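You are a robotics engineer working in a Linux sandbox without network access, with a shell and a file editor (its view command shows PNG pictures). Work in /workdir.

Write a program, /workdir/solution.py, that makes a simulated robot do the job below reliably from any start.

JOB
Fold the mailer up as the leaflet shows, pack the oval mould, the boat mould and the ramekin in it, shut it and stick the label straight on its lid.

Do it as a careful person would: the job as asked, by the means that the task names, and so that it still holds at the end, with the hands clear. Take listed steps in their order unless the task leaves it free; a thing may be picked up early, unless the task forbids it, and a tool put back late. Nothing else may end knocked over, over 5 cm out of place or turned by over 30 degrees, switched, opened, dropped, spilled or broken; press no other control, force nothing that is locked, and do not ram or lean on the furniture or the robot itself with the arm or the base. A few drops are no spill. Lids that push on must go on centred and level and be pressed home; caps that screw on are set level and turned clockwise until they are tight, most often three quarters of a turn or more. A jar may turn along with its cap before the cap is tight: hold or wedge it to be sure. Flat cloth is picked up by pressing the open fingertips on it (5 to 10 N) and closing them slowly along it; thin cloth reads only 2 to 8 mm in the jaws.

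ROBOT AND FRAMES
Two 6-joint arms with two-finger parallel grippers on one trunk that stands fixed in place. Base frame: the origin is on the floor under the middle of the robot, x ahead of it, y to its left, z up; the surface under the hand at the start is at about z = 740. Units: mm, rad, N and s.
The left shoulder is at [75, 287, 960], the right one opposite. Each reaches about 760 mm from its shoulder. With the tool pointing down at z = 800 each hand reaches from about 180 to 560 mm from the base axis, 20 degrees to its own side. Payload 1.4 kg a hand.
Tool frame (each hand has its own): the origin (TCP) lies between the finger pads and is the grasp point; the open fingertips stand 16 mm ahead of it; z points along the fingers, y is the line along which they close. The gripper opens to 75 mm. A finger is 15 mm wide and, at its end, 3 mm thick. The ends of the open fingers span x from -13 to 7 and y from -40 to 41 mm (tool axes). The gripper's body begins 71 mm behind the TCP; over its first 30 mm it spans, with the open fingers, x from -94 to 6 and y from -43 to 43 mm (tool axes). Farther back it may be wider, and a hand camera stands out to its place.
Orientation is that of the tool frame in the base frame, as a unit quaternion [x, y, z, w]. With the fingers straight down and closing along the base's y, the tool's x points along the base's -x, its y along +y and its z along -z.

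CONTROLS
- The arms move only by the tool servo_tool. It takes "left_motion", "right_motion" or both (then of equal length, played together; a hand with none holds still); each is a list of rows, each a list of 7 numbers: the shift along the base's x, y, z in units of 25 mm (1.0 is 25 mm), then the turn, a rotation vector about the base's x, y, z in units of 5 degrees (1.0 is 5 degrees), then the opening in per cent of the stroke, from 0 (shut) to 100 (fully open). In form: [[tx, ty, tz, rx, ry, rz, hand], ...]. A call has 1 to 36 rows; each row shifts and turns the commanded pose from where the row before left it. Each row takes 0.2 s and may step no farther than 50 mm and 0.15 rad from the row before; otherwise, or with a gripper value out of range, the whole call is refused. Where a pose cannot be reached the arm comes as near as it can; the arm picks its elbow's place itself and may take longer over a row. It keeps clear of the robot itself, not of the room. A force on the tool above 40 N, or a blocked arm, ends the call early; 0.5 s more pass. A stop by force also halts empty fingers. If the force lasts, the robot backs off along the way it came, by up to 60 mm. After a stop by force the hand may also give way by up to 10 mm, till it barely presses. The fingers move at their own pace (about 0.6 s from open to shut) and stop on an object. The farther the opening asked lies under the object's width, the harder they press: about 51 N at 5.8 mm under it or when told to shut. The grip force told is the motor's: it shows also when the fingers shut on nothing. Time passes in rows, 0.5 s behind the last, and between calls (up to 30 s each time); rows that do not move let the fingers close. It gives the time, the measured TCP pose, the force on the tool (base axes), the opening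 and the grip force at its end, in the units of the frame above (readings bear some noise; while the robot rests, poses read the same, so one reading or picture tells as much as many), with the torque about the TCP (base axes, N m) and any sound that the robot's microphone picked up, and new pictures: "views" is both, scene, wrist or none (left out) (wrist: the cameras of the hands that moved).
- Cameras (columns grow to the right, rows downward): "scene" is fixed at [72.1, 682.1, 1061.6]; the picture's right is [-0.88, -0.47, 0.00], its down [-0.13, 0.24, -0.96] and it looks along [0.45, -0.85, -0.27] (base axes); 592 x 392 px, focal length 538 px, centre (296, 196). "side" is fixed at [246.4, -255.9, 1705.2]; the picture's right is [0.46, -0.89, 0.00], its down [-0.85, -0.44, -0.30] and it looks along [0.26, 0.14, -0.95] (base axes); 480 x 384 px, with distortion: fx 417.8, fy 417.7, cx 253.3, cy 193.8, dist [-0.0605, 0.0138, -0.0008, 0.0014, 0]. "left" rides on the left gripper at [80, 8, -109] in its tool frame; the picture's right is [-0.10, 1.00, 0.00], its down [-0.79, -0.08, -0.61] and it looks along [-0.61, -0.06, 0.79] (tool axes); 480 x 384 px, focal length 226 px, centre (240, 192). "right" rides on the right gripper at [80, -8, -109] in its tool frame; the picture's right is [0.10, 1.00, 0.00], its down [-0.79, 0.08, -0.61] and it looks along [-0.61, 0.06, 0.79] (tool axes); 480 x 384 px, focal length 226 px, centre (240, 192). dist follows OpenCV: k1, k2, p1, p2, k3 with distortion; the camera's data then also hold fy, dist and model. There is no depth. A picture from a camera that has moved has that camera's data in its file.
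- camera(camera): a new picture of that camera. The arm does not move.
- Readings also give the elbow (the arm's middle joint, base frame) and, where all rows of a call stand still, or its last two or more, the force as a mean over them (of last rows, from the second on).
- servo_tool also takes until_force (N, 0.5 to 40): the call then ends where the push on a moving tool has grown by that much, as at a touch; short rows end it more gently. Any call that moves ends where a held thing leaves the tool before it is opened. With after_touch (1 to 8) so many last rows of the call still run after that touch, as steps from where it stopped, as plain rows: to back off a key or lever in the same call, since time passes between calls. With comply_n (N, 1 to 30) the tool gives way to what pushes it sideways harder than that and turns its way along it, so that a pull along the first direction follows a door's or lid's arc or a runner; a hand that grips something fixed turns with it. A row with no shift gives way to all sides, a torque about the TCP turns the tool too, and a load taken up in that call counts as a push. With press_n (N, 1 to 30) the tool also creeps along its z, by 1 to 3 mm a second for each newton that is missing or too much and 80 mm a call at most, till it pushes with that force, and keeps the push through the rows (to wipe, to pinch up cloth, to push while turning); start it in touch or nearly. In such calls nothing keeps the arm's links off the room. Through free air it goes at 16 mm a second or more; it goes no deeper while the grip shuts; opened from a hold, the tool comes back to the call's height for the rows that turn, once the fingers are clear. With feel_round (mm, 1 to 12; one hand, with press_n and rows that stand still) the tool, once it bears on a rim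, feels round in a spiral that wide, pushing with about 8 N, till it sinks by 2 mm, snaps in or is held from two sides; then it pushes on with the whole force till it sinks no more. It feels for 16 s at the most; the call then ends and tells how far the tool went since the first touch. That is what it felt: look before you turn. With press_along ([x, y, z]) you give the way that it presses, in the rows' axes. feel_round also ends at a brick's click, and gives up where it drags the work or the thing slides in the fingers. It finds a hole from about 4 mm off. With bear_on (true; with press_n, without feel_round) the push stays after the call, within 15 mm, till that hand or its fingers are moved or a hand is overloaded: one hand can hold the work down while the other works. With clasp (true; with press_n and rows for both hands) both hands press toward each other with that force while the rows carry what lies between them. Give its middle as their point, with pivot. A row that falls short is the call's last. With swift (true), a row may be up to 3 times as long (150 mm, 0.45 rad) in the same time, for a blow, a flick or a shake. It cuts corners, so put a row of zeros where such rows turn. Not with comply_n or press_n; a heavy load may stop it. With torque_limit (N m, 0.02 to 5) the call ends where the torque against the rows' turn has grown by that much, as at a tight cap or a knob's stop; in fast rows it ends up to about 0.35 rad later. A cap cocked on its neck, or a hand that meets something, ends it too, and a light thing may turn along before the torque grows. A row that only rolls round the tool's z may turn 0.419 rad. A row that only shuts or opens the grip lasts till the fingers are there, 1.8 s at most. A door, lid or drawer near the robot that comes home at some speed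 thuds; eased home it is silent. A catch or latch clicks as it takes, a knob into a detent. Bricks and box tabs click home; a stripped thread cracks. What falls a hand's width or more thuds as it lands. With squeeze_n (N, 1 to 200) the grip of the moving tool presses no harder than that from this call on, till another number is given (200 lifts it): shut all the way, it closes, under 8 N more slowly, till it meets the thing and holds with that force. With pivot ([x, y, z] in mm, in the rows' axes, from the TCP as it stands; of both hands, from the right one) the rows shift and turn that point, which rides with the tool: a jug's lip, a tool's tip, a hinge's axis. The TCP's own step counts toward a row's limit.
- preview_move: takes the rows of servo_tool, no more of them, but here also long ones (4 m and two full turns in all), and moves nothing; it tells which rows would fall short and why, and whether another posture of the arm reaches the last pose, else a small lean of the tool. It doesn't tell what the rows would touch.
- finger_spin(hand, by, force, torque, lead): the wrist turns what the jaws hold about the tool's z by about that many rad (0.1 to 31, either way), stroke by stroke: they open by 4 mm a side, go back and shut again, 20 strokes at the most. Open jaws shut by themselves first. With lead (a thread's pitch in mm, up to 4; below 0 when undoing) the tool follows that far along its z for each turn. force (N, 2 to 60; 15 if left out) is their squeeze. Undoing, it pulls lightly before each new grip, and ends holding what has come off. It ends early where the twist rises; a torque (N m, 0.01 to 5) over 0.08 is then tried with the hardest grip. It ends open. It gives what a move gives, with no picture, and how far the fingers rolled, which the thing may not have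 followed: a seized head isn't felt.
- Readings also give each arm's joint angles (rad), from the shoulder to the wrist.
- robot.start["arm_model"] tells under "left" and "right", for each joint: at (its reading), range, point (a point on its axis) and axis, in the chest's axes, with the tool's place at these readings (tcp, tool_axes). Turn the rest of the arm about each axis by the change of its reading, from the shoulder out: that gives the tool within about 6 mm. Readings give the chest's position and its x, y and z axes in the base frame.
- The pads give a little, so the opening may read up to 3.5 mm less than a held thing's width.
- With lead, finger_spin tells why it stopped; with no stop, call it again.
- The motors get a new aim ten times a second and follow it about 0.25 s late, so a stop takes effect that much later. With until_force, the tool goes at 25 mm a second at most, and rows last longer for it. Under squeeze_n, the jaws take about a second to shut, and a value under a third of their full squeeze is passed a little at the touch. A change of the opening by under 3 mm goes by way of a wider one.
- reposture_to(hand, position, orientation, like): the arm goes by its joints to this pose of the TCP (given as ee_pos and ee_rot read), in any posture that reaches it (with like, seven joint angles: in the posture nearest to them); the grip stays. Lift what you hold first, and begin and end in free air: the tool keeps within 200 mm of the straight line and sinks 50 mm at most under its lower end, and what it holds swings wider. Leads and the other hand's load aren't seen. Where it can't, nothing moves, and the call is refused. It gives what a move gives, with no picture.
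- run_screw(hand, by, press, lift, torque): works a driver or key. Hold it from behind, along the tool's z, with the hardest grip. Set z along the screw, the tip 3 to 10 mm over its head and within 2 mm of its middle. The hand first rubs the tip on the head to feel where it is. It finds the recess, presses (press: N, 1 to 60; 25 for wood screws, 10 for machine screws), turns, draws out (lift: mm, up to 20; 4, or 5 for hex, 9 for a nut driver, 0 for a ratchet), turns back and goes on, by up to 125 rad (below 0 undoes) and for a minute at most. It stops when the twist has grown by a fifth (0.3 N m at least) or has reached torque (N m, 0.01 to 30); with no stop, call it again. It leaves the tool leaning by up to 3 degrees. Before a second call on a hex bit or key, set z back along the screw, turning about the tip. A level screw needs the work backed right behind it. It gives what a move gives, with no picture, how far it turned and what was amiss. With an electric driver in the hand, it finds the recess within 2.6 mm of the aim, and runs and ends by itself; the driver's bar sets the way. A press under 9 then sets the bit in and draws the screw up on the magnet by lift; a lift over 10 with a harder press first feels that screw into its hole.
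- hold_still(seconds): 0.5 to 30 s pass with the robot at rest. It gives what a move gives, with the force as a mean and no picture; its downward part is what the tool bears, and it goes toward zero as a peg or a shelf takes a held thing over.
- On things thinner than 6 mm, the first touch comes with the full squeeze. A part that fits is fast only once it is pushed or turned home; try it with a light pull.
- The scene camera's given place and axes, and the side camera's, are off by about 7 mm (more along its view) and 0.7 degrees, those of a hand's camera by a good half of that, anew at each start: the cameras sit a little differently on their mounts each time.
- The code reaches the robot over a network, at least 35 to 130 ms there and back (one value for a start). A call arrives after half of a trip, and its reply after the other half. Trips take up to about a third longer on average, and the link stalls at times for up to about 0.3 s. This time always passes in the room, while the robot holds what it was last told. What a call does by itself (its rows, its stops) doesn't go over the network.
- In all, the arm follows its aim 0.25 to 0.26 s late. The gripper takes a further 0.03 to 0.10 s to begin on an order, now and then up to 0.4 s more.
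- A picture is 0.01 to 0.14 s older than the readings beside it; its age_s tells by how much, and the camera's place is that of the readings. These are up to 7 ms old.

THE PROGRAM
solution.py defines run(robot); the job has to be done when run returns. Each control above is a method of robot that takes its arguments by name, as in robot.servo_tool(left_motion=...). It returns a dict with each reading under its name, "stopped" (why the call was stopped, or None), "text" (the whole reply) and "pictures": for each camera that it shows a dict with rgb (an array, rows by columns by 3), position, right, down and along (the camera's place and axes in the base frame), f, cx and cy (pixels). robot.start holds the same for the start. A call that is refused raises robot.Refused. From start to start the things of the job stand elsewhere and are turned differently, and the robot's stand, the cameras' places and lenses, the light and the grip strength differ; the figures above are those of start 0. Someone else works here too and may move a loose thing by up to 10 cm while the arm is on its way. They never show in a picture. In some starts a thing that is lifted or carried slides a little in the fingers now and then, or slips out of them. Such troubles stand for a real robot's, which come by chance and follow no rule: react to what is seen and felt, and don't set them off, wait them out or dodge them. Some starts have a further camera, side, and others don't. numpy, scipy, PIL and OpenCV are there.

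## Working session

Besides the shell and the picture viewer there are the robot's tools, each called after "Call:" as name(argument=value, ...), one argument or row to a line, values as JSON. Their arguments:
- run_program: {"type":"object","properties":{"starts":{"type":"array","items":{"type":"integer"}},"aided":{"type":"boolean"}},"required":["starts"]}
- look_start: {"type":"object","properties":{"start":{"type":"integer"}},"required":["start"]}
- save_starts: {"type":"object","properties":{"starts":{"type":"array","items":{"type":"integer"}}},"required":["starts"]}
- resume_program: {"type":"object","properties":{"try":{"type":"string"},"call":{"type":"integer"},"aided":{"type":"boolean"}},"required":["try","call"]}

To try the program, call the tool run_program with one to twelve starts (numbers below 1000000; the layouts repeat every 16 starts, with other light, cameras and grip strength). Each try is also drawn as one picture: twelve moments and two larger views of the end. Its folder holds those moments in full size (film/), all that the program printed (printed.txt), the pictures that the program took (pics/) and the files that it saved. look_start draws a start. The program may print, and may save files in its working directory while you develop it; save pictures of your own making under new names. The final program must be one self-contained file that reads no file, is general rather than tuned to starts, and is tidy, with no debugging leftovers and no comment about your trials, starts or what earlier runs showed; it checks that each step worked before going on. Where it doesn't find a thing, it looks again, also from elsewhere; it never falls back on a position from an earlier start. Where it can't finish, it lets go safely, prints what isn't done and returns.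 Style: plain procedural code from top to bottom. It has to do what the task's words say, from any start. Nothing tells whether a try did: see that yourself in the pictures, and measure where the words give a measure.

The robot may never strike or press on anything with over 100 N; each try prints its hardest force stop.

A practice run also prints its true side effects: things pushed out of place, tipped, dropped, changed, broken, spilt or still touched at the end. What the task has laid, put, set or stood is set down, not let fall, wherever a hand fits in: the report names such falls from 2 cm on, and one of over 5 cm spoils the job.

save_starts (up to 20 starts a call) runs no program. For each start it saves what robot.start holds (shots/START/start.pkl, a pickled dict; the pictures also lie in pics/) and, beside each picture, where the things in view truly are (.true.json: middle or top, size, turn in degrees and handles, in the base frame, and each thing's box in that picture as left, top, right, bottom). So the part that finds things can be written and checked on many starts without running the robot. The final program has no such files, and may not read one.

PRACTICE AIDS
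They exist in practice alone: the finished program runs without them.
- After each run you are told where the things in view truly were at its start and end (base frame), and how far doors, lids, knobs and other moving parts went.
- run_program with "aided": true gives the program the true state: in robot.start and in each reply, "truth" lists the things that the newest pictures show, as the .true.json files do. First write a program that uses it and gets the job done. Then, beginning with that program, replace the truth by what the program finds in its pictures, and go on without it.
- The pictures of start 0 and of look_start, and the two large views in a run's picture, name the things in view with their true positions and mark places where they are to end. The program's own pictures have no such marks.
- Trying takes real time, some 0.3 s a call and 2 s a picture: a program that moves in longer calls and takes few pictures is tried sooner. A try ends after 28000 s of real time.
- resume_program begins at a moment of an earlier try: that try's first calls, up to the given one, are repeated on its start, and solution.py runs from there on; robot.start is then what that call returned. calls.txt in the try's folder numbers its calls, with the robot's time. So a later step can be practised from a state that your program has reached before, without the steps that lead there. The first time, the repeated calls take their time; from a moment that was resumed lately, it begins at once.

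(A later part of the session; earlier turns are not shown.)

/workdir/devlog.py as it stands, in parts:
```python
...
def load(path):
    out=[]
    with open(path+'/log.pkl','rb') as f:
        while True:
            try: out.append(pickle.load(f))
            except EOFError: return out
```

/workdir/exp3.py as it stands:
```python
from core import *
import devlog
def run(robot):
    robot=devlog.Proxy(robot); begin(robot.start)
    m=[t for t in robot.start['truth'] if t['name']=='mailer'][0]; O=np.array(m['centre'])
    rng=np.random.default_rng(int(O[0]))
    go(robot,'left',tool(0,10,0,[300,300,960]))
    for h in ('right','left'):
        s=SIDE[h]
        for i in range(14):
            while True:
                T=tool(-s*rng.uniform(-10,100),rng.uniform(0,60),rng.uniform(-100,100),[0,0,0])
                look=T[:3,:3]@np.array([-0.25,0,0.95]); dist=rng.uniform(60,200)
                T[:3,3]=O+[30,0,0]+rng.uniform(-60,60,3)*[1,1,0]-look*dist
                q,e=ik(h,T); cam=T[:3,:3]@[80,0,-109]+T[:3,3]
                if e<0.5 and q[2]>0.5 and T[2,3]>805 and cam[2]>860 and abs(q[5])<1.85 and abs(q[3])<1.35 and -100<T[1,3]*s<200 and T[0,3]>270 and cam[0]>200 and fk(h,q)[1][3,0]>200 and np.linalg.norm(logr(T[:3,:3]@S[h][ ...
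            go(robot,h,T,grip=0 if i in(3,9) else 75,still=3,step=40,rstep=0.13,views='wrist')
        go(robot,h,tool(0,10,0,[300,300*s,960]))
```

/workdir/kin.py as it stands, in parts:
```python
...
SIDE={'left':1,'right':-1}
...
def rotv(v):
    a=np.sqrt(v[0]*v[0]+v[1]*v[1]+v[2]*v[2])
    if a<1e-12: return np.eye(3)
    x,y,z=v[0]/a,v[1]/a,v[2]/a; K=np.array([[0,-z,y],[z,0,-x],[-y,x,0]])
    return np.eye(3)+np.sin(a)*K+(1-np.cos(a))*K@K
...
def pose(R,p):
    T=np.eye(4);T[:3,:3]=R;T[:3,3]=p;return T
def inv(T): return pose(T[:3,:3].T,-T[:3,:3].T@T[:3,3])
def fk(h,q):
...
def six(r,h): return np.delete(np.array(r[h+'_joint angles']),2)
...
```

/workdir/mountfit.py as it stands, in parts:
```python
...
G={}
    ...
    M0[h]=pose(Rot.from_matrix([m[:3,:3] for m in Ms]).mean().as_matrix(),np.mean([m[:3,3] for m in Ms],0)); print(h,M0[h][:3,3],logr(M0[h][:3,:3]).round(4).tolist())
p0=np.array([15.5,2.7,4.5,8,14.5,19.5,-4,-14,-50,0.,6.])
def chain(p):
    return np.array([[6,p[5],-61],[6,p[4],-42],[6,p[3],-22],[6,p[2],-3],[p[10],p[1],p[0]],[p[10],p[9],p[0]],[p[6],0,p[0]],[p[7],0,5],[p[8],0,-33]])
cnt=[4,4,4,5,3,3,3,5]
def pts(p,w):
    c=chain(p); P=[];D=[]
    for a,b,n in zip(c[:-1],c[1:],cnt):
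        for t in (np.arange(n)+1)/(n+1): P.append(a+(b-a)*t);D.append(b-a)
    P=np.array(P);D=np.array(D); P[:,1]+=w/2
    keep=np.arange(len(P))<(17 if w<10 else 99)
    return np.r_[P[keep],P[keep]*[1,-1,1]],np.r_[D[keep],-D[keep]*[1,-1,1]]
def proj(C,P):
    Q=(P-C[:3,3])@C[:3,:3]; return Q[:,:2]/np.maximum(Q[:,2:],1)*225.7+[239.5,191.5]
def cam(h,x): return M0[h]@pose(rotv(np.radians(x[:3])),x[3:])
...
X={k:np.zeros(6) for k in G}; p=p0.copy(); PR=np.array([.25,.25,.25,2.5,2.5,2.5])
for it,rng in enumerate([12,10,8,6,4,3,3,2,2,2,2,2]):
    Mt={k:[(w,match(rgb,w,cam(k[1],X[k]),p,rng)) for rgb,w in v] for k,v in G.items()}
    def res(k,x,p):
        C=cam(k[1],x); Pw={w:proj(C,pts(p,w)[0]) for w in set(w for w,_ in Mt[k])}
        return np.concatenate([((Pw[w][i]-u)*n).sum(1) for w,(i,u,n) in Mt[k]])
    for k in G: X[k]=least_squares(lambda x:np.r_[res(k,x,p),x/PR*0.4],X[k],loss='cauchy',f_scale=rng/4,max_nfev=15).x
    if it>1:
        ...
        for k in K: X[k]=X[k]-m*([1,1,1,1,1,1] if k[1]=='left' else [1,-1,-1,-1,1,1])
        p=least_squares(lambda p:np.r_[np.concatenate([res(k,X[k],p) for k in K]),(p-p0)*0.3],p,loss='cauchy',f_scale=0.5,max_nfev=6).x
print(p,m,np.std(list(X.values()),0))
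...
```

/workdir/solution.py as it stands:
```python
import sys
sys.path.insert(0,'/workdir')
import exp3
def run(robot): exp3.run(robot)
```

Call:
run_program(
  starts=[1,7,13],
  aided=true,
)

```text
start 1: the program ran to its end; ended at 87 s after 31 calls; force stops 0; side effects: none; picture: runs/007_start1/film.png
truly, at the start (base frame, mm): mailer middle [446.0, -3.0, 741.0], turned -92.0 degrees; oval mould middle [504.0, -376.0, 749.0], turned -16.0 degrees; mailer inside top [450.0, -3.0, 743.0], turned -92.0 degrees; boat mould middle [445.0, 265.0, 748.0], turned 95.0 degrees; ramekin middle [641.0, 185.0, 751.0], turned 122.0 degrees; label middle [591.0, -348.0, 815.0], turned -102.0 degrees; mailer right front ear middle [364.0, -108.0, 741.0], turned to -0.0 degrees (shut 90.0, open 0.0); mailer left front ear middle [371.0, 107.0, 741.0], turned to -0.0 degrees (shut 90.0, open 0.0); mailer front wall middle [366.0, 0.0, 741.0], turned to 0.0 degrees (shut 90.0, open 0.0); mailer right outer wall middle [443.0, -120.0, 741.0], turned to -0.0 degrees (shut 90.0, open 0.0); mailer right wall top middle [442.0, -153.0, 741.0], turned to -0.0 degrees (shut 90.0, open 0.0); mailer right inner wall middle [441.0, -184.0, 741.0], turned to -0.0 degrees (shut 90.0, open 0.0); mailer left outer wall middle [450.0, 115.0, 741.0], turned to -0.0 degrees (shut 90.0, open 0.0); mailer left wall top middle [451.0, 147.0, 741.0], turned to -0.0 degrees (shut 90.0, open 0.0); mailer left inner wall middle [452.0, 178.0, 741.0], turned to -0.0 degrees (shut 90.0, open 0.0); mailer right back ear middle [522.0, -113.0, 741.0], turned to 0.0 degrees (shut 90.0, open 0.0)
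truly, at the end (base frame, mm): mailer middle [446.0, -3.0, 741.0], turned -92.0 degrees; oval mould middle [504.0, -376.0, 749.0], turned -16.0 degrees; mailer inside top [450.0, -3.0, 743.0], turned -92.0 degrees; boat mould middle [445.0, 265.0, 748.0], turned 95.0 degrees; ramekin middle [641.0, 185.0, 751.0], turned 122.0 degrees; label middle [591.0, -348.0, 815.0], turned -102.0 degrees; plain silver cup middle [418.0, 350.0, 753.0], turned -128.0 degrees; plain silver cup middle [418.0, 425.0, 753.0], turned -141.0 degrees; mailer right inner wall middle [441.0, -184.0, 741.0], turned to -0.0 degrees (shut 90.0, open 0.0); fluted gold cup middle [494.0, 350.0, 753.0], turned -128.0 degrees; mailer left inner wall middle [452.0, 178.0, 741.0], turned to -0.0 degrees (shut 90.0, open 0.0); mailer left front ear middle [371.0, 107.0, 741.0], turned to -0.0 degrees (shut 90.0, open 0.0); mailer right front ear middle [364.0, -108.0, 741.0], turned to -0.0 degrees (shut 90.0, open 0.0); mailer right wall top middle [442.0, -153.0, 741.0], turned to -0.0 degrees (shut 90.0, open 0.0); mailer left wall top middle [451.0, 147.0, 741.0], turned to -0.0 degrees (shut 90.0, open 0.0); plain silver cup middle [418.0, 500.0, 753.0], turned -154.0 degrees
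truly, parts that move: mailer right front ear turns from 90 (shut) to 0 (open) degrees: -0 at the start, -0 to -0 on the way, -0 at the end; mailer left front ear turns from 90 (shut) to 0 (open) degrees: -0 at the start, -0 to -0 on the way, -0 at the end; mailer front wall turns from 90 (shut) to 0 (open) degrees: 0 at the start, 0 to 0 on the way, 0 at the end; mailer right outer wall turns from 90 (shut) to 0 (open) degrees: -0 at the start, -0 to -0 on the way, -0 at the end; mailer right wall top turns from 90 (shut) to 0 (open) degrees: -0 at the start, -0 to -0 on the way, -0 at the end; mailer right inner wall turns from 90 (shut) to 0 (open) degrees: -0 at the start, -0 to -0 on the way, -0 at the end; mailer left outer wall turns from 90 (shut) to 0 (open) degrees: -0 at the start, -0 to -0 on the way, -0 at the end; mailer left wall top turns from 90 (shut) to 0 (open) degrees: -0 at the start, -0 to -0 on the way, -0 at the end

start 7: the program ran to its end; ended at 97 s after 31 calls; force stops 0; side effects: none; picture: runs/007_start7/film.png
truly, at the start (base frame, mm): mailer middle [430.0, -10.0, 741.0], turned -94.0 degrees; oval mould middle [424.0, -350.0, 749.0], turned 65.0 degrees; mailer inside top [434.0, -10.0, 743.0], turned -94.0 degrees; boat mould middle [415.0, 253.0, 748.0], turned -109.0 degrees; ramekin middle [595.0, 158.0, 751.0], turned -118.0 degrees; label middle [545.0, -293.0, 815.0], turned -79.0 degrees; mailer left front ear middle [359.0, 103.0, 741.0], turned to -0.0 degrees (shut 90.0, open 0.0); mailer front wall middle [350.0, -4.0, 741.0], turned to 0.0 degrees (shut 90.0, open 0.0); mailer left outer wall middle [438.0, 107.0, 741.0], turned to -0.0 degrees (shut 90.0, open 0.0); mailer left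 wall top middle [441.0, 140.0, 741.0], turned to -0.0 degrees (shut 90.0, open 0.0); mailer left inner wall middle [443.0, 171.0, 741.0], turned to -0.0 degrees (shut 90.0, open 0.0); mailer right front ear middle [342.0, -111.0, 741.0], turned to -0.0 degrees (shut 90.0, open 0.0); mailer left back ear middle [517.0, 91.0, 741.0], turned to 0.0 degrees (shut 90.0, open 0.0); mailer right outer wall middle [421.0, -127.0, 741.0], turned to -0.0 degrees (shut 90.0, open 0.0); mailer right wall top middle [418.0, -159.0, 741.0], turned to -0.0 degrees (shut 90.0, open 0.0); mailer right inner wall middle [416.0, -191.0, 741.0], turned to -0.0 degrees (shut 90.0, open 0.0)
truly, at the end (base frame, mm): mailer middle [430.0, -10.0, 741.0], turned -94.0 degrees; oval mould middle [424.0, -350.0, 749.0], turned 65.0 degrees; mailer inside top [434.0, -10.0, 743.0], turned -94.0 degrees; boat mould middle [415.0, 253.0, 748.0], turned -109.0 degrees; ramekin middle [595.0, 158.0, 751.0], turned -118.0 degrees; label middle [545.0, -293.0, 815.0], turned -79.0 degrees; plain silver cup middle [368.0, 350.0, 753.0], turned -128.0 degrees; plain silver cup middle [368.0, 425.0, 753.0], turned -141.0 degrees; fluted gold cup middle [444.0, 350.0, 753.0], turned -128.0 degrees; mailer right inner wall middle [416.0, -191.0, 741.0], turned to -0.0 degrees (shut 90.0, open 0.0); fluted gold cup middle [444.0, 425.0, 753.0], turned -141.0 degrees; mailer left inner wall middle [443.0, 171.0, 741.0], turned to -0.0 degrees (shut 90.0, open 0.0); mailer right wall top middle [418.0, -159.0, 741.0], turned to -0.0 degrees (shut 90.0, open 0.0); mailer left front ear middle [359.0, 103.0, 741.0], turned to -0.0 degrees (shut 90.0, open 0.0); mailer right front ear middle [342.0, -111.0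, 741.0], turned to -0.0 degrees (shut 90.0, open 0.0); plain silver cup middle [368.0, 500.0, 753.0], turned -154.0 degrees
truly, parts that move: mailer left front ear turns from 90 (shut) to 0 (open) degrees: -0 at the start, -0 to -0 on the way, -0 at the end; mailer front wall turns from 90 (shut) to 0 (open) degrees: 0 at the start, 0 to 0 on the way, 0 at the end; mailer left outer wall turns from 90 (shut) to 0 (open) degrees: -0 at the start, -0 to -0 on the way, -0 at the end; mailer left wall top turns from 90 (shut) to 0 (open) degrees: -0 at the start, -0 to -0 on the way, -0 at the end; mailer left inner wall turns from 90 (shut) to 0 (open) degrees: -0 at the start, -0 to -0 on the way, -0 at the end; mailer right front ear turns from 90 (shut) to 0 (open) degrees: -0 at the start, -0 to -0 on the way, -0 at the end; mailer left back ear turns from 90 (shut) to 0 (open) degrees: 0 at the start, 0 to 0 on the way, 0 at the end; mailer right outer wall turns from 90 (shut) to 0 (open) degrees: -0 at the start, -0 to -0 on the way, -0 at the end

start 13: the program ran to its end; ended at 97 s after 31 calls; force stops 0; side effects: none; picture: runs/007_start13/film.png
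truly, at the start (base frame, mm): mailer middle [347.0, 46.0, 741.0], turned -83.0 degrees; oval mould middle [323.0, -254.0, 749.0], turned 2.0 degrees; mailer inside top [351.0, 47.0, 743.0], turned -83.0 degrees; boat mould middle [601.0, 220.0, 748.0], turned -169.0 degrees; ramekin middle [408.0, 311.0, 751.0], turned -78.0 degrees; label middle [470.0, -311.0, 815.0], turned -69.0 degrees; mailer right front ear middle [282.0, -70.0, 741.0], turned to -0.0 degrees (shut 90.0, open 0.0); mailer right wall top middle [366.0, -102.0, 741.0], turned to -0.0 degrees (shut 90.0, open 0.0); mailer right outer wall middle [362.0, -70.0, 741.0], turned to -0.0 degrees (shut 90.0, open 0.0); mailer right inner wall middle [370.0, -134.0, 741.0], turned to -0.0 degrees (shut 90.0, open 0.0); mailer right back ear middle [439.0, -50.0, 741.0], turned to 0.0 degrees (shut 90.0, open 0.0); mailer front wall middle [267.0, 36.0, 741.0], turned to 0.0 degrees (shut 90.0, open 0.0); plain silver cup middle [318.0, 475.0, 753.0], turned -141.0 degrees; plain silver cup middle [318.0, 400.0, 753.0], turned -128.0 degrees; plain silver cup middle [318.0, 550.0, 753.0], turned -154.0 degrees; mailer back wall middle [427.0, 56.0, 741.0], turned to -0.0 degrees (shut 90.0, open 0.0)
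truly, at the end (base frame, mm): mailer middle [347.0, 46.0, 741.0], turned -83.0 degrees; oval mould middle [323.0, -254.0, 749.0], turned 2.0 degrees; mailer inside top [351.0, 47.0, 743.0], turned -83.0 degrees; boat mould middle [601.0, 220.0, 748.0], turned -169.0 degrees; ramekin middle [408.0, 311.0, 751.0], turned -78.0 degrees; label middle [470.0, -311.0, 815.0], turned -69.0 degrees; mailer left inner wall middle [324.0, 226.0, 741.0], turned to -0.0 degrees (shut 90.0, open 0.0); plain silver cup middle [318.0, 400.0, 753.0], turned -128.0 degrees; mailer left wall top middle [328.0, 195.0, 741.0], turned to -0.0 degrees (shut 90.0, open 0.0); fluted gold cup middle [394.0, 400.0, 753.0], turned -128.0 degrees; mailer left outer wall middle [332.0, 163.0, 741.0], turned to -0.0 degrees (shut 90.0, open 0.0); mailer left front ear middle [254.0, 143.0, 741.0], turned to -0.0 degrees (shut 90.0, open 0.0); plain silver cup middle [318.0, 475.0, 753.0], turned -141.0 degrees; mailer left back ear middle [411.0, 163.0, 741.0], turned to 0.0 degrees (shut 90.0, open 0.0); label feeder middle [512.0, -295.0, 777.0], turned -69.0 degrees; mailer right inner wall middle [370.0, -134.0, 741.0], turned to -0.0 degrees (shut 90.0, open 0.0)
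truly, parts that move: mailer right front ear turns from 90 (shut) to 0 (open) degrees: -0 at the start, -0 to -0 on the way, -0 at the end; mailer right wall top turns from 90 (shut) to 0 (open) degrees: -0 at the start, -0 to -0 on the way, -0 at the end; mailer right outer wall turns from 90 (shut) to 0 (open) degrees: -0 at the start, -0 to -0 on the way, -0 at the end; mailer right inner wall turns from 90 (shut) to 0 (open) degrees: -0 at the start, -0 to -0 on the way, -0 at the end; mailer right back ear turns from 90 (shut) to 0 (open) degrees: 0 at the start, 0 to 0 on the way, 0 at the end; mailer front wall turns from 90 (shut) to 0 (open) degrees: 0 at the start, 0 to 0 on the way, 0 at the end; mailer back wall turns from 90 (shut) to 0 (open) degrees: -0 at the start, -0 to -0 on the way, -0 at the end; mailer left inner wall turns from 90 (shut) to 0 (open) degrees: -0 at the start, -0 to -0 on the way, -0 at the end
```

```bash
cd /workdir; ls -la --time-style=full-iso runs/00[789]*/{solution.py,log.pkl}
```

```text
-rw-r--r-- 1 agent agent 18028071 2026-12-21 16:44:41.217153305 +0000 runs/007_start1/log.pkl
-rw-r--r-- 1 agent agent       85 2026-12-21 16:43:16.254934754 +0000 runs/007_start1/solution.py
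-rw-r--r-- 1 agent agent 18031810 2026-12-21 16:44:56.729153839 +0000 runs/007_start13/log.pkl
-rw-r--r-- 1 agent agent       85 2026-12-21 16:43:15.871040259 +0000 runs/007_start13/solution.py
-rw-r--r-- 1 agent agent 18031217 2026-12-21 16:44:49.689153597 +0000 runs/007_start7/log.pkl
-rw-r--r-- 1 agent agent       85 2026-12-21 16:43:15.083478353 +0000 runs/007_start7/solution.py
```

```bash
cd /workdir
python3 - <<'E'
s=open('mountfit.py').read()
s=s.replace("""M0={}
""","""for st in (1,7,13):
  for e in devlog.load(f'runs/007_start{st}')[1:]:
    for h,p in e['r'].get('pictures',{}).items(): G[st,h].append((p['rgb'],e['r'][h+'_width']))
for k in G: G[k]=[(a,round(w*2)/2) for a,w in G[k][:11]]
M0={}
""")
s=s.replace("p0=np.array([15.5,2.7,4.5,8,14.5,19.5,-4,-14,-50,0.,6.])","p0=np.array([15,2.2,4.9,10,18,23,-6,-15,-47,0.,6.])")
s=s.replace("for it,rng in enumerate([12,10,8,6,4,3,3,2,2,2,2,2]):","""def coarse(k,p):
    g=np.arange(-9,9.1,1.); ts=np.stack(np.meshgrid(g,g,g[::2]),-1).reshape(-1,3); sc=np.zeros(len(ts))
    for rgb,w in G[k]:
        if w<70: continue
        a=cv2.GaussianBlur(rgb.astype(np.float32),(0,0),1.0); f=np.log(a[...,1]+0.7*a[...,0]-0.7*a[...,2]+10)
        P,D=pts(p,w);C=M0[k[1]];u=proj(C,P);t=proj(C,P+D*.01)-u;t/=np.linalg.norm(t,axis=1)[:,None]; n=np.c_[-t[:,1],t[:,0]]
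        Q=((P-C[:3,3])@C[:3,:3])[None]-ts[:,None]; U=Q[...,:2]/Q[...,2:]*225.7+[239.5,191.5]
        s=lambda U:map_coordinates(f,[U[...,1],U[...,0]],order=1)
        sc+=np.clip(s(U+2*n)-s(U-2*n),0,0.5).sum(1)
    return ts[sc.argmax()]
for k in G: X[k][3:]=coarse(k,p)
for it,rng in enumerate([4,3,3,2,2,2,2,2,2,2]):""")
s=s.replace("np.r_[res(k,x,p),x/PR*0.4],X[k],loss='cauchy',f_scale=rng/4,max_nfev=15)","np.r_[rob(res(k,x,p),rng/4)/np.sqrt(len(G[k])),x/PR*0.5],X[k],max_nfev=15)")
s=s.replace("X={k:","def rob(r,c): return np.sign(r)*c*np.sqrt(np.log1p((r/c)**2))\nX={k:")
s+="pickle.dump((X,M0),open('/tmp/mounts.pkl','wb'))\nfor k in G:\n  if len(G[k])>1: print(k,X[k])\n"
open('mountfit.py','w').write(s)
E
time python3 mountfit.py
```

```text
left [  80.12    7.89 -108.47] [-0.496, -0.5479, 1.6017]
right [  79.84   -7.92 -109.5 ] [-0.5337, -0.4839, 1.4153]
[ 12.28   1.71   5.15  10.9   20.3   25.75  -9.61 -15.46 -40.76  -1.86   7.6 ] [ 0.04 -0.05 -0.01  0.21  0.07  0.09] [0.11 0.09 0.18 2.05 2.82 3.92]
[0.3, 0.33, 0.33, 0.32, 0.31, 0.25, 0.32, 0.3, 0.27, 0.26, 0.32, 0.28, 0.32, 0.27, 0.3, 0.28, 0.26, 0.25, 0.26, 0.31, 0.4, 0.3, 0.29, 0.32, 0.27, 0.23, 0.35, 0.32, 0.26, 0.27, 0.25, 0.19]
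[-0.11  0.03  0.37 -2.94  0.13  1.8 ] [-0.01 -0.02 -0.1   1.79 -2.36 -6.51] [ 0.17  0.13  0.19  3.3  -3.8  -3.7 ]
[[6.0, 25.8, -61.0], [6.0, 20.3, -42.0], [6.0, 10.9, -22.0], [6.0, 5.2, -3.0], [7.6, 1.7, 12.3], [7.6, -1.9, 12.3], [-9.6, 0.0, 12.3], [-15.5, 0.0, 5.0], [-40.8, 0.0, -33.0]]
(1, 'left') [-0.13  0.12  0.2   2.02 -1.1  -3.74]
(1, 'right') [-0.04 -0.09 -0.06 -0.45 -4.37  2.16]
(7, 'left') [-0.06  0.04  0.34 -2.15 -0.99 -2.41]
(7, 'right') [-0.15  0.08  0.45  0.34  2.2  -0.54]
(11, 'left') [-0.11  0.03  0.37 -2.94  0.13  1.8 ]
(11, 'right') [-0.01 -0.02 -0.1   1.79 -2.36 -6.51]
(13, 'left') [-0.05  0.09 -0.14  3.08  3.14  2.47]
(13, 'right') [0.06 0.02 0.05 0.22 0.24 5.57]
real	1m7.158s
user	1m0.579s
sys	0m1.063s
```

```bash
cd /workdir; python3 - <<'E'
s=open('mountfit.py').read()
s=s.replace("return np.array([[6,p[5],-61],[6,p[4],-42],[6,p[3],-22],[6,p[2],-3],[p[10],p[1],p[0]],[p[10],p[9],p[0]],[p[6],0,p[0]],[p[7],0,5],[p[8],0,-33]])",
"return np.array([[5,p[5],-61],[5,p[4],-42],[5,p[3],-22],[5,p[2],-3],[p[10],p[1],16],[p[10],p[9],16],[p[6],p[0],16],[p[7],p[11],5],[p[8],p[12],-33]])")
s=s.replace("p0=np.array([15,2.2,4.9,10,18,23,-6,-15,-47,0.,6.])","p0=np.array([0,2.8,5.5,11,20.5,26,-6,-15,-47,-0.5,5.,0,0])")
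s=s.replace("(p-p0)*0.3]","(p-p0)*np.r_[[0.3]*6,3,3,3,[0.3]*4]]")
open('mountfit.py','w').write(s)
E
python3 mountfit.py > /tmp/mf.txt &
cat > vis.py <<'E'
import numpy as np, cv2
from kin import *
from scipy.ndimage import map_coordinates
THICK=3.0
def _half():
    wing=[(111+44*t-21.8*t*(1-t),77+48*t+21.8*t*(1-t)) for t in np.linspace(0,1,6)]
    return dict(
     outer=('base',88.2,[(-53,88.2),(-53,146.3),(-48.9,146.3),(48.9,146.3),(53,146.3),(53,88.2)],(2,5)),
     top=('outer',146.3,[(-48.9,146.3),(-48.9,153.1),(48.9,153.1),(48.9,146.3)],(1,3)),
     inner=('top',153.1,[(-48.7,153.1),(-45.8,209),(45.8,209),(48.7,153.1)],(3,)),
     fear=('front',84.8,[(-106.7,84.8),(-105.4,106.5),(-91.2,131.4),(-58,131.4),(-54.5,127),(-54,84.8)],(5,)),
     bear=('back',84.8,[(54,84.8),(54.5,127),(58,131.4),(91.2,131.4),(105.4,106.5),(106.7,84.8)],(5,)),
     wing=('lid',77,wing+[(184.8,125),(201.3,77)],(7,)))
def build():
    corner=[(237.2+22.8*np.sin(t),49.3+22.8*np.cos(t)) for t in np.linspace(0,np.pi/2,5)]
    notch=[(-108.5+12*np.cos(t),12*np.sin(t)) for t in np.linspace(-np.pi/2,np.pi/2,7)]
    P={'base':(None,None,None,[(-51.5,-88.2),(-51.5,88.2),(51.5,88.2),(51.5,-88.2)],(0,1,2,3)),
       'front':('base',(-51.5,0),(0,1,0),[(-51.5,84.8),(-51.5,-84.8),(-108.5,-84.8),*notch,(-108.5,84.8)],(0,1,10)),
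       'back':('base',(51.5,0),(0,-1,0),[(51.5,-84.8),(51.5,84.8),(109.1,84.8),(109.1,-84.8)],(0,1,2,3)),
       'lid':('back',(109.1,0),(0,-1,0),[(109.1,-77),(109.1,77),(210,77),(210,-77)],(0,1,2,3)),
       'flap':('lid',(210,0),(0,-1,0),[(210,-72.1),(210,72.1),*corner,*[(x,-y) for x,y in corner[::-1]]],(0,))}
    for tag,s in (('L',1),('R',-1)):
        for n,(par,y,poly,creases) in _half().items():
            P[n+tag]=(par+tag if par in('outer','top') else par,(0,s*y),(s,0,0),[(a,s*b) for a,b in poly],creases)
    return P
PANELS=build(); NAMES=list(PANELS); IDX={n:i for i,n in enumerate(NAMES)}
POLY=[np.array(PANELS[n][3],float) for n in NAMES]
def frames(ang):
    F=[]
    for n,(par,pt,ax,_,_) in PANELS.items():
        if par is None: F.append(np.eye(4)); continue
        R=rotv(np.array(ax)*np.radians(ang.get(n,0.))); c=np.array([*pt,THICK/2])
        F.append(F[IDX[par]]@pose(R,c-R@c))
    return np.array(F)
def samples(gap=5.0):
    out=[]
    def add(i,poly,creases,sign):
        poly=np.array(poly,float); nxt=np.roll(poly,-1,0); area=np.sum(poly[:,0]*nxt[:,1]-poly[:,1]*nxt[:,0])
        for k,(a,b) in enumerate(zip(poly,nxt)):
            L=np.linalg.norm(b-a); n=max(1,int(L/gap)); d=(b-a)/L; nrm=np.array([d[1],-d[0]])*np.sign(area)*sign
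            for t in (np.arange(n)+1)/(n+1): out.append([i,*(a+(b-a)*t),*nrm,k in creases])
    for i,n in enumerate(NAMES): add(i,POLY[i],PANELS[n][4],1)
    for s in (1,-1): add(0,[(-10.6,78.8*s),(10.6,78.8*s),(10.6,83.3*s),(-10.6,83.3*s)],(),-1)
    return np.array(out)
SAMP=samples()
MASKS=[]
for poly in POLY:
    m=np.zeros((800,800),np.uint8); cv2.fillPoly(m,[np.int32(np.round((poly+400)*16))],1,shift=4); MASKS.append(m)
MASKS=np.array(MASKS)
FOC,CEN=225.7,np.array([239.5,191.5])
def proj(C,P):
    Q=(P-C[:3,3])@C[:3,:3]; return Q[...,:2]/np.maximum(Q[...,2:],1)*FOC+CEN
def rays(C,u): return np.c_[(u-CEN)/FOC,np.ones(len(u))]@C[:3,:3].T
def cast(F,o,d):
    """distance along rays d from o to each panel's mid-plane (inf where it misses)"""
    out=np.full((len(F),len(d)),np.inf)
    for i,T in enumerate(F):
        oo=(o-T[:3,3])@T[:3,:3]; dd=d@T[:3,:3]; t=(THICK/2-oo[2])/np.where(np.abs(dd[:,2])<1e-9,1e-9,dd[:,2])
        p=np.clip(np.round(oo[:2]+dd[:,:2]*t[:,None])+400,0,799).astype(int)
        out[i]=np.where((t>0)&(MASKS[i,p[:,1],p[:,0]]>0),t,np.inf)
    return out
def hand_hulls(w):
    f=np.array([[6,0,17],[6,3,17],[-6,0,17],[-6,3,17],[6,26,-62],[6,0,-62],[-70,0,-62],[-70,22,-62],[-50,12,-33]],float)+[0,w/2,0]
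    box=lambda x0,x1,y,z0,z1: np.array([[x,b,z] for x in (x0,x1) for b in(-y,y) for z in (z0,z1)],float)
    return [f,f*[1,-1,1],box(-94,6,max(46,w/2+26),-68,-56),box(-94,6,48,-100,-62),box(-76,-12,32,-230,-100)]
def draw_hulls(mask,C,hulls,val=1):
    for H in hulls:
        Q=(H-C[:3,3])@C[:3,:3]
        near=Q[:,2]<8
        if near.all(): continue
        if near.any():
            a=Q[~near][:,None];b=Q[near][None]; t=(a[...,2]-8)/(a[...,2]-b[...,2]); Q=np.r_[Q[~near],(a+(b-a)*t[...,None]).reshape(-1,3)]
        u=np.clip(Q[:,:2]/Q[:,2:]*FOC+CEN,-3e4,3e4)
        cv2.fillConvexPoly(mask,cv2.convexHull(np.int32(u)),val)
def edge_points(F,C):
    """model edge samples that show against something that is not card"""
    i=SAMP[:,0].astype(int); T=F[i]; o=C[:3,3]
    up=np.einsum('ij,ij->i',o-T[:,:3,3],T[:,:3,2])>THICK/2
    loc=np.c_[SAMP[:,1:3],up*THICK]; P=np.einsum('ijk,ik->ij',T[:,:3,:3],loc)+T[:,:3,3]
    N=np.einsum('ijk,ik->ij',T[:,:3,:2],SAMP[:,3:5]); u=proj(C,P); t=proj(C,P+np.cross(T[:,:3,2],N))-u
    t/=np.linalg.norm(t,axis=1)[:,None]+1e-9; n=np.c_[-t[:,1],t[:,0]]; across=((proj(C,P+N)-u)*n).sum(1); n*=np.sign(across)[:,None]
    depth=(P-o)@C[:3,2]
    hit=cast(F,o,rays(C,u)); hit[i,np.arange(len(i))]=np.inf
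    seen=(hit.min(0)>depth-8)&(depth>15)&(np.abs(across)*depth/FOC>0.12)
    behind=cast(F,o,rays(C,u+n*(1.5+2.5*FOC/np.maximum(depth,15))[:,None])).min(0)
    slot=np.arange(len(i))>=len(i)-10
    return i,loc,u,n,seen,np.isfinite(behind)&~slot,depth
def find_edges(f,u,n,reach):
    s=np.arange(-reach-1.5,reach+1.51,0.5); Q=u[:,None]+n[:,None]*s[None,:,None]
    V=map_coordinates(f,[Q[...,1],Q[...,0]],order=1,mode='nearest'); G=V[:,:-4]-V[:,4:]; k=G.argmax(1); g=G.max(1)
    w=np.maximum(G-0.6*g[:,None],0)*(np.abs(np.arange(G.shape[1])-k[:,None])<4)
    return (w*s[2:-2]).sum(1)/(w.sum(1)+1e-9),g
def cardness(rgb):
    a=cv2.GaussianBlur(rgb.astype(np.float32),(0,0),0.7); return a[...,0]-0.7*a[...,1]
def rob(r,c): return np.sign(r)*c*np.sqrt(np.log1p((r/c)**2))
def solve(f,x,n=3,eps=1e-3):
    for _ in range(n):
        r=f(x); J=np.array([(f(x+eps*e)-r)/eps for e in np.eye(len(x))]).T
        x=x-np.linalg.solve(J.T@J+1e-9*np.eye(len(x)),J.T@r)
    return x
E
wait; cat /tmp/mf.txt | tail -12 | cut -c1-250
cat > calan2.py <<'E'
import pickle,devlog
from vis import *
from scipy.optimize import least_squares
np.set_printoptions(precision=2,suppress=True,linewidth=200)
X,M0=pickle.load(open('/tmp/mounts.pkl','rb'))
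F=frames({}); out={}
for st in (1,7,13):
    L=devlog.load(f'runs/007_start{st}'); m=[t for t in L[0]['r']['truth'] if t['name']=='mailer'][0]
    B=pose(rotv([0,0,np.radians(m['yaw']+90)]),[*m['centre'][:2],740])
    for h in SIDE:
        M=M0[h]@pose(rotv(np.radians(X[st,h][:3])),X[st,h][3:]); V=[]
        for e in L[1:]:
            p=e['r'].get('pictures',{}).get(h)
            if p is None: continue
            mask=np.zeros((384,480),np.uint8); draw_hulls(mask,M,hand_hulls(e['r'][h+'_width'])); mask=cv2.dilate(mask,np.ones((11,11))); mask[:4]=mask[-4:]=1; mask[:,:4]=mask[:,-4:]=1
            V.append(dict(q=six(e['r'],h),f=cardness(p['rgb']),mask=mask,rgb=p['rgb']))
        def match(v,C,reach):
            i,loc,u,n,seen,oncard,d=edge_points(F,C); k=np.clip(np.int32(u),0,[479,383]); ok=seen&~oncard&(v['mask'][k[:,1],k[:,0]]==0)
            off,g=find_edges(v['f'],u[ok],n[ok],reach); good=g>8
            return loc[ok][good],(u[ok]+n[ok]*off[:,None])[good],n[ok][good]
        res=lambda C,m:((proj(C,m[0])-m[1])*m[2]).sum(1)
        x=np.zeros(6); cam=lambda v,x:inv(B)@fk(h,v['q']+np.radians(x))[0]@M
        for reach in (30,25,20,15,10,8,6,4,4):
            ms=[match(v,cam(v,x),reach) for v in V]
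            w=[1/np.sqrt(1+(res(cam(v,x),m)/(reach/3))**2) for v,m in zip(V,ms)]
            x=solve(lambda x:np.concatenate([res(cam(v,x),m)*ww for v,m,ww in zip(V,ms,w)]+[x]),x,1)
        for v in V:
            C=cam(v,x)
            for reach in (6,4,3,2,2,2):
                m=match(v,C,reach); w=1/np.sqrt(1+(res(C,m)/(reach/4))**2)
                y=solve(lambda y:np.r_[res(C@pose(rotv(y[:3]/100),y[3:]),m)*w,y*0.05],np.zeros(6),1); C=C@pose(rotv(y[:3]/100),y[3:])
            v['m']=m; v['T']=B@C@inv(M); v['med']=np.median(np.abs(res(C,m)))
        print(st,h,x,[(len(v['m'][0]),round(float(v['med']),2)) for v in V])
        out[st,h]=(B,M,[{k:v[k] for k in('q','m','T')} for v in V])
pickle.dump(out,open('/tmp/cal2.pkl','wb'))
E
python3 calan2.py
```

```text
[ -0.17   2.87   5.97  12.21  21.34  26.63  -3.52 -10.74 -45.8    0.09   5.45  -1.14   1.22] [ 0.04 -0.09 -0.01  0.38  0.06  0.15] [0.1  0.08 0.2  2.08 2.85 3.97]
[0.23, 0.32, 0.28, 0.33, 0.38, 0.25, 0.25, 0.24, 0.22, 0.28, 0.29, 0.26, 0.35, 0.28, 0.28, 0.25, 0.28, 0.26, 0.29, 0.3, 0.43, 0.28, 0.31, 0.37, 0.24, 0.16, 0.3, 0.3, 0.22, 0.28, 0.29, 0.22]
[-0.09  0.04  0.37 -2.97  0.18  1.69] [ 0.04 -0.07 -0.11  1.88 -2.2  -6.87] [ 0.02  0.1   0.23  3.34 -4.16 -3.51]
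[[5.0, 26.6, -61.0], [5.0, 21.3, -42.0], [5.0, 12.2, -22.0], [5.0, 6.0, -3.0], [5.5, 2.9, 16.0], [5.5, 0.1, 16.0], [-3.5, -0.2, 16.0], [-10.7, -1.1, 5.0], [-45.8, 1.2, -33.0]]
(1, 'left') [-0.11  0.1   0.24  2.12 -1.09 -3.88]
(1, 'right') [ 0.01 -0.07 -0.05 -0.51 -4.36  2.27]
(7, 'left') [-0.03  0.04  0.34 -2.15 -0.95 -2.53]
(7, 'right') [-0.14  0.08  0.47  0.36  2.29 -0.7 ]
(11, 'left') [-0.09  0.04  0.37 -2.97  0.18  1.69]
(11, 'right') [ 0.04 -0.07 -0.11  1.88 -2.2  -6.87]
(13, 'left') [-0.04  0.08 -0.15  3.13  3.2   2.48]
(13, 'right') [0.05 0.02 0.05 0.19 0.26 5.52]
1 left [ 1.16 -4.33  7.03 -8.03 -0.94  0.73] [(196, 0.14), (239, 0.17), (9, 0.55), (215, 0.13), (223, 0.15), (203, 0.23), (176, 0.14), (159, 0.11), (189, 0.12), (98, 0.11), (210, 0.12), (140, 0.12), (182, 0.16), (196, 0.13)]
1 right [-0.33  0.97 -0.92  1.99  2.39  3.16] [(140, 0.12), (163, 0.14), (201, 0.09), (140, 0.14), (154, 0.08), (221, 0.21), (189, 0.22), (187, 0.14), (181, 0.18), (149, 0.11), (175, 0.08), (277, 0.18), (134, 0.08), (157, 0.16)]
7 left [ 0.19 -0.63  0.88 -1.63 -0.69 -2.31] [(167, 0.11), (155, 0.2), (99, 0.2), (203, 0.19), (241, 0.13), (225, 0.18), (234, 0.12), (190, 0.19), (181, 0.11), (198, 0.09), (193, 0.09), (213, 0.14), (225, 0.16), (180, 0.13)]
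7 right [ 0.58 -1.16  1.52 -2.55  0.97  3.1 ] [(231, 0.14), (146, 0.18), (179, 0.1), (178, 0.1), (136, 0.1), (145, 0.18), (190, 0.18), (212, 0.18), (190, 0.17), (235, 0.2), (181, 0.11), (256, 0.21), (181, 0.18), (245, 0.23)]
13 left [-1.33  1.04 -0.86  1.4  -1.14  1.02] [(143, 0.23), (117, 0.14), (97, 0.19), (169, 0.19), (157, 0.11), (100, 0.14), (165, 0.15), (124, 0.1), (137, 0.17), (174, 0.14), (167, 0.15), (161, 0.19), (165, 0.19), (185, 0.15)]
13 right [ 0.1  -1.4   2.36 -3.26 -0.55 -0.71] [(136, 0.11), (146, 0.08), (130, 0.12), (163, 0.14), (195, 0.19), (164, 0.14), (144, 0.08), (155, 0.18), (185, 0.17), (135, 0.15), (188, 0.18), (69, 0.16), (127, 0.13), (131, 0.12)]
```

```bash
cd /workdir; cat > calan3.py <<'E'
import pickle
from vis import *
np.set_printoptions(precision=2,suppress=True,linewidth=220)
D=pickle.load(open('/tmp/cal2.pkl','rb'))
def grav(h,q):
    T,P,A=fk(h,q)
    cs=[(P[1]+P[2])/2,(P[2]+P[3])/2,(P[3]+P[4])/2,P[5],T[:3,3]+T[:3,:3]@[-35,0,-90]]; ms=[1.2,0.9,0.45,0.35,0.7]
    return np.array([sum(A[j]@np.cross(c-P[j],[0,0,-9.81e-3*m]) for k,(c,m) in enumerate(zip(cs,ms)) if k+1>=j) for j in range(6)])
for (st,h),(B,M,V) in D.items():
    V=[v for v in V if len(v['m'][0])>90]
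    G=np.array([grav(h,v['q']) for v in V]); Q=np.array([v['q'] for v in V]); W=np.sign(np.diff(Q,axis=0,prepend=Q[:1]))
    for mode in ('off','grav','grav+sgn','grav+way','grav+scale'):
        def Ts(x):
            Bx=B@pose(rotv([0,0,x[24]/100]),[x[25],x[26],0])
            return [inv(Bx)@fk(h,q+np.radians(x[:6]+(mode!='off')*x[12:18]*(g-G.mean(0))+x[18:24]*(np.tanh(g/0.02) if 'sgn' in mode else w if 'way' in mode else q-Q.mean(0) if 'scale' in mode else 0)))[0] for q,g,w in zip(Q,G,W)]
        Mx=lambda x:M@pose(rotv(np.radians(x[6:9])),x[9:12])
        def pix(x): return [((proj(T@Mx(x),v['m'][0])-v['m'][1])*v['m'][2]).sum(1) for T,v in zip(Ts(x),V)]
        x=solve(lambda x:np.r_[np.concatenate(pix(x)).clip(-30,30)*0.3,x[:6]/5,x[6:9]/0.3,x[9:12]/1,x[12:24],x[24:]/0.5],np.r_[np.degrees(ik(h,V[0]['T'],Q[0])[0]-Q[0]),np.zeros(21)],6)
        e=np.array([T[:3,3]-(inv(B)@v['T']@M@inv(Mx(x)))[:3,3] for T,v in zip(Ts(x),V)])
        print(st,h,mode,'pix',np.sqrt(np.mean(np.concatenate(pix(x))**2)).round(2),'tcp',np.sqrt((e**2).mean(0)),*([x[:6],x[6:12],x[12:18]] if mode=='grav' else [x[18:24]] if mode!='off' else []))
E
python3 calan3.py
```

```text
1 left off pix 3.5 tcp [3.79 5.41 3.05]
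1 left grav pix 2.69 tcp [3.12 3.69 3.37] [ 0.77 -4.23  7.31 -8.42 -1.23 -0.48] [-0.71 -0.17  0.01 -0.62 -1.74 -1.57] [ 0.   -0.21  2.3   0.52  2.36 -1.45]
1 left grav+sgn pix 2.59 tcp [3.   3.9  3.23] [ 0.   -0.17  0.29 -6.54 -0.03 -0.42]
1 left grav+way pix 2.54 tcp [2.84 3.96 3.17] [ 0.    0.32  0.05 -0.03 -0.19 -0.32]
1 left grav+scale pix 2.13 tcp [3.84 3.08 2.53] [ 0.22  1.76  1.97 -2.32 -1.62  0.26]
1 right off pix 1.12 tcp [0.85 1.76 1.1 ]
1 right grav pix 1.05 tcp [0.64 1.71 1.13] [ 0.01  0.71 -0.77  2.32  2.85  3.71] [ 0.08  0.06 -0.    0.24  0.23  1.47] [ 0.   -0.06  0.44  0.47 -0.52  0.08]
1 right grav+sgn pix 1.05 tcp [0.68 1.69 1.15] [ 0.    0.03 -0.03 -0.01 -0.09  0.06]
1 right grav+way pix 0.81 tcp [0.55 1.22 0.93] [-0.15 -0.11 -0.08 -0.1  -0.03 -0.12]
1 right grav+scale pix 0.98 tcp [0.59 1.46 1.23] [-0.71 -0.72  0.48 -0.31 -0.84 -0.12]
7 left off pix 1.32 tcp [1.18 1.55 0.99]
7 left grav pix 1.04 tcp [1.02 1.03 1.1 ] [ 0.15 -1.1   0.79 -1.07 -0.82 -2.83] [-0.04  0.12  0.19 -0.34 -2.05  2.33] [ 0.    0.17 -0.03  1.01  0.47  0.09]
7 left grav+sgn pix 1.04 tcp [1.02 1.03 1.1 ] [ 0.   -0.04  0.03 -0.36  0.04  0.03]
7 left grav+way pix 0.94 tcp [0.98 0.96 1.07] [-0.12 -0.12 -0.06  0.06 -0.09 -0.02]
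7 left grav+scale pix 0.89 tcp [0.7 0.8 0.9] [-0.85  0.99 -1.09 -0.48  0.15  0.06]
7 right off pix 1.22 tcp [1.72 1.5  1.27]
7 right grav pix 0.98 tcp [1.59 1.31 1.21] [ 0.89 -1.52  1.92 -2.89  1.38  2.95] [-0.12  0.02  0.18 -0.59 -0.59 -0.88] [0.   0.2  0.   0.59 1.16 0.7 ]
7 right grav+sgn pix 0.96 tcp [1.51 1.34 1.14] [ 0.   -0.06  0.07 -0.11  0.1   0.14]
7 right grav+way pix 0.86 tcp [1.69 1.15 1.21] [-0.08 -0.11 -0.04 -0.04  0.01 -0.05]
7 right grav+scale pix 0.93 tcp [1.32 1.04 0.95] [-0.06  1.25 -0.8  -0.22 -0.23 -0.  ]
13 left off pix 1.3 tcp [1.2  1.62 1.01]
13 left grav pix 1.23 tcp [0.88 1.5  1.05] [-1.37  0.46 -0.33  1.46 -1.19  1.7 ] [-0.04  0.19  0.24 -0.43 -0.4   1.19] [ 0.    0.04  0.12  0.76 -0.28 -0.09]
13 left grav+sgn pix 1.05 tcp [0.84 1.46 1.  ] [ 0.    0.02 -0.02  0.54  0.15  0.02]
13 left grav+way pix 1.07 tcp [0.59 1.38 1.11] [-0.14 -0.11 -0.01 -0.1  -0.15  0.06]
13 left grav+scale pix 1.08 tcp [0.82 1.41 0.93] [-1.03 -2.16 -0.01 -1.44 -1.23  0.08]
13 right off pix 1.15 tcp [1.68 0.71 2.17]
13 right grav pix 0.88 tcp [1.56 1.31 1.79] [ 0.4  -1.65  2.22 -2.96 -0.14 -1.39] [ 0.11  0.1  -0.08  0.62 -0.11  1.  ] [ 0.    0.19 -0.03  0.42  1.3   0.2 ]
13 right grav+sgn pix 0.88 tcp [1.55 1.3  1.77] [ 0.   -0.06  0.08 -0.12 -0.    0.05]
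13 right grav+way pix 0.87 tcp [1.6  1.5  1.82] [-0.06 -0.02 -0.01 -0.04 -0.13  0.03]
13 right grav+scale pix 0.75 tcp [1.26 1.39 1.36] [ 0.04  0.4  -1.3  -0.6  -0.42  0.15]
```

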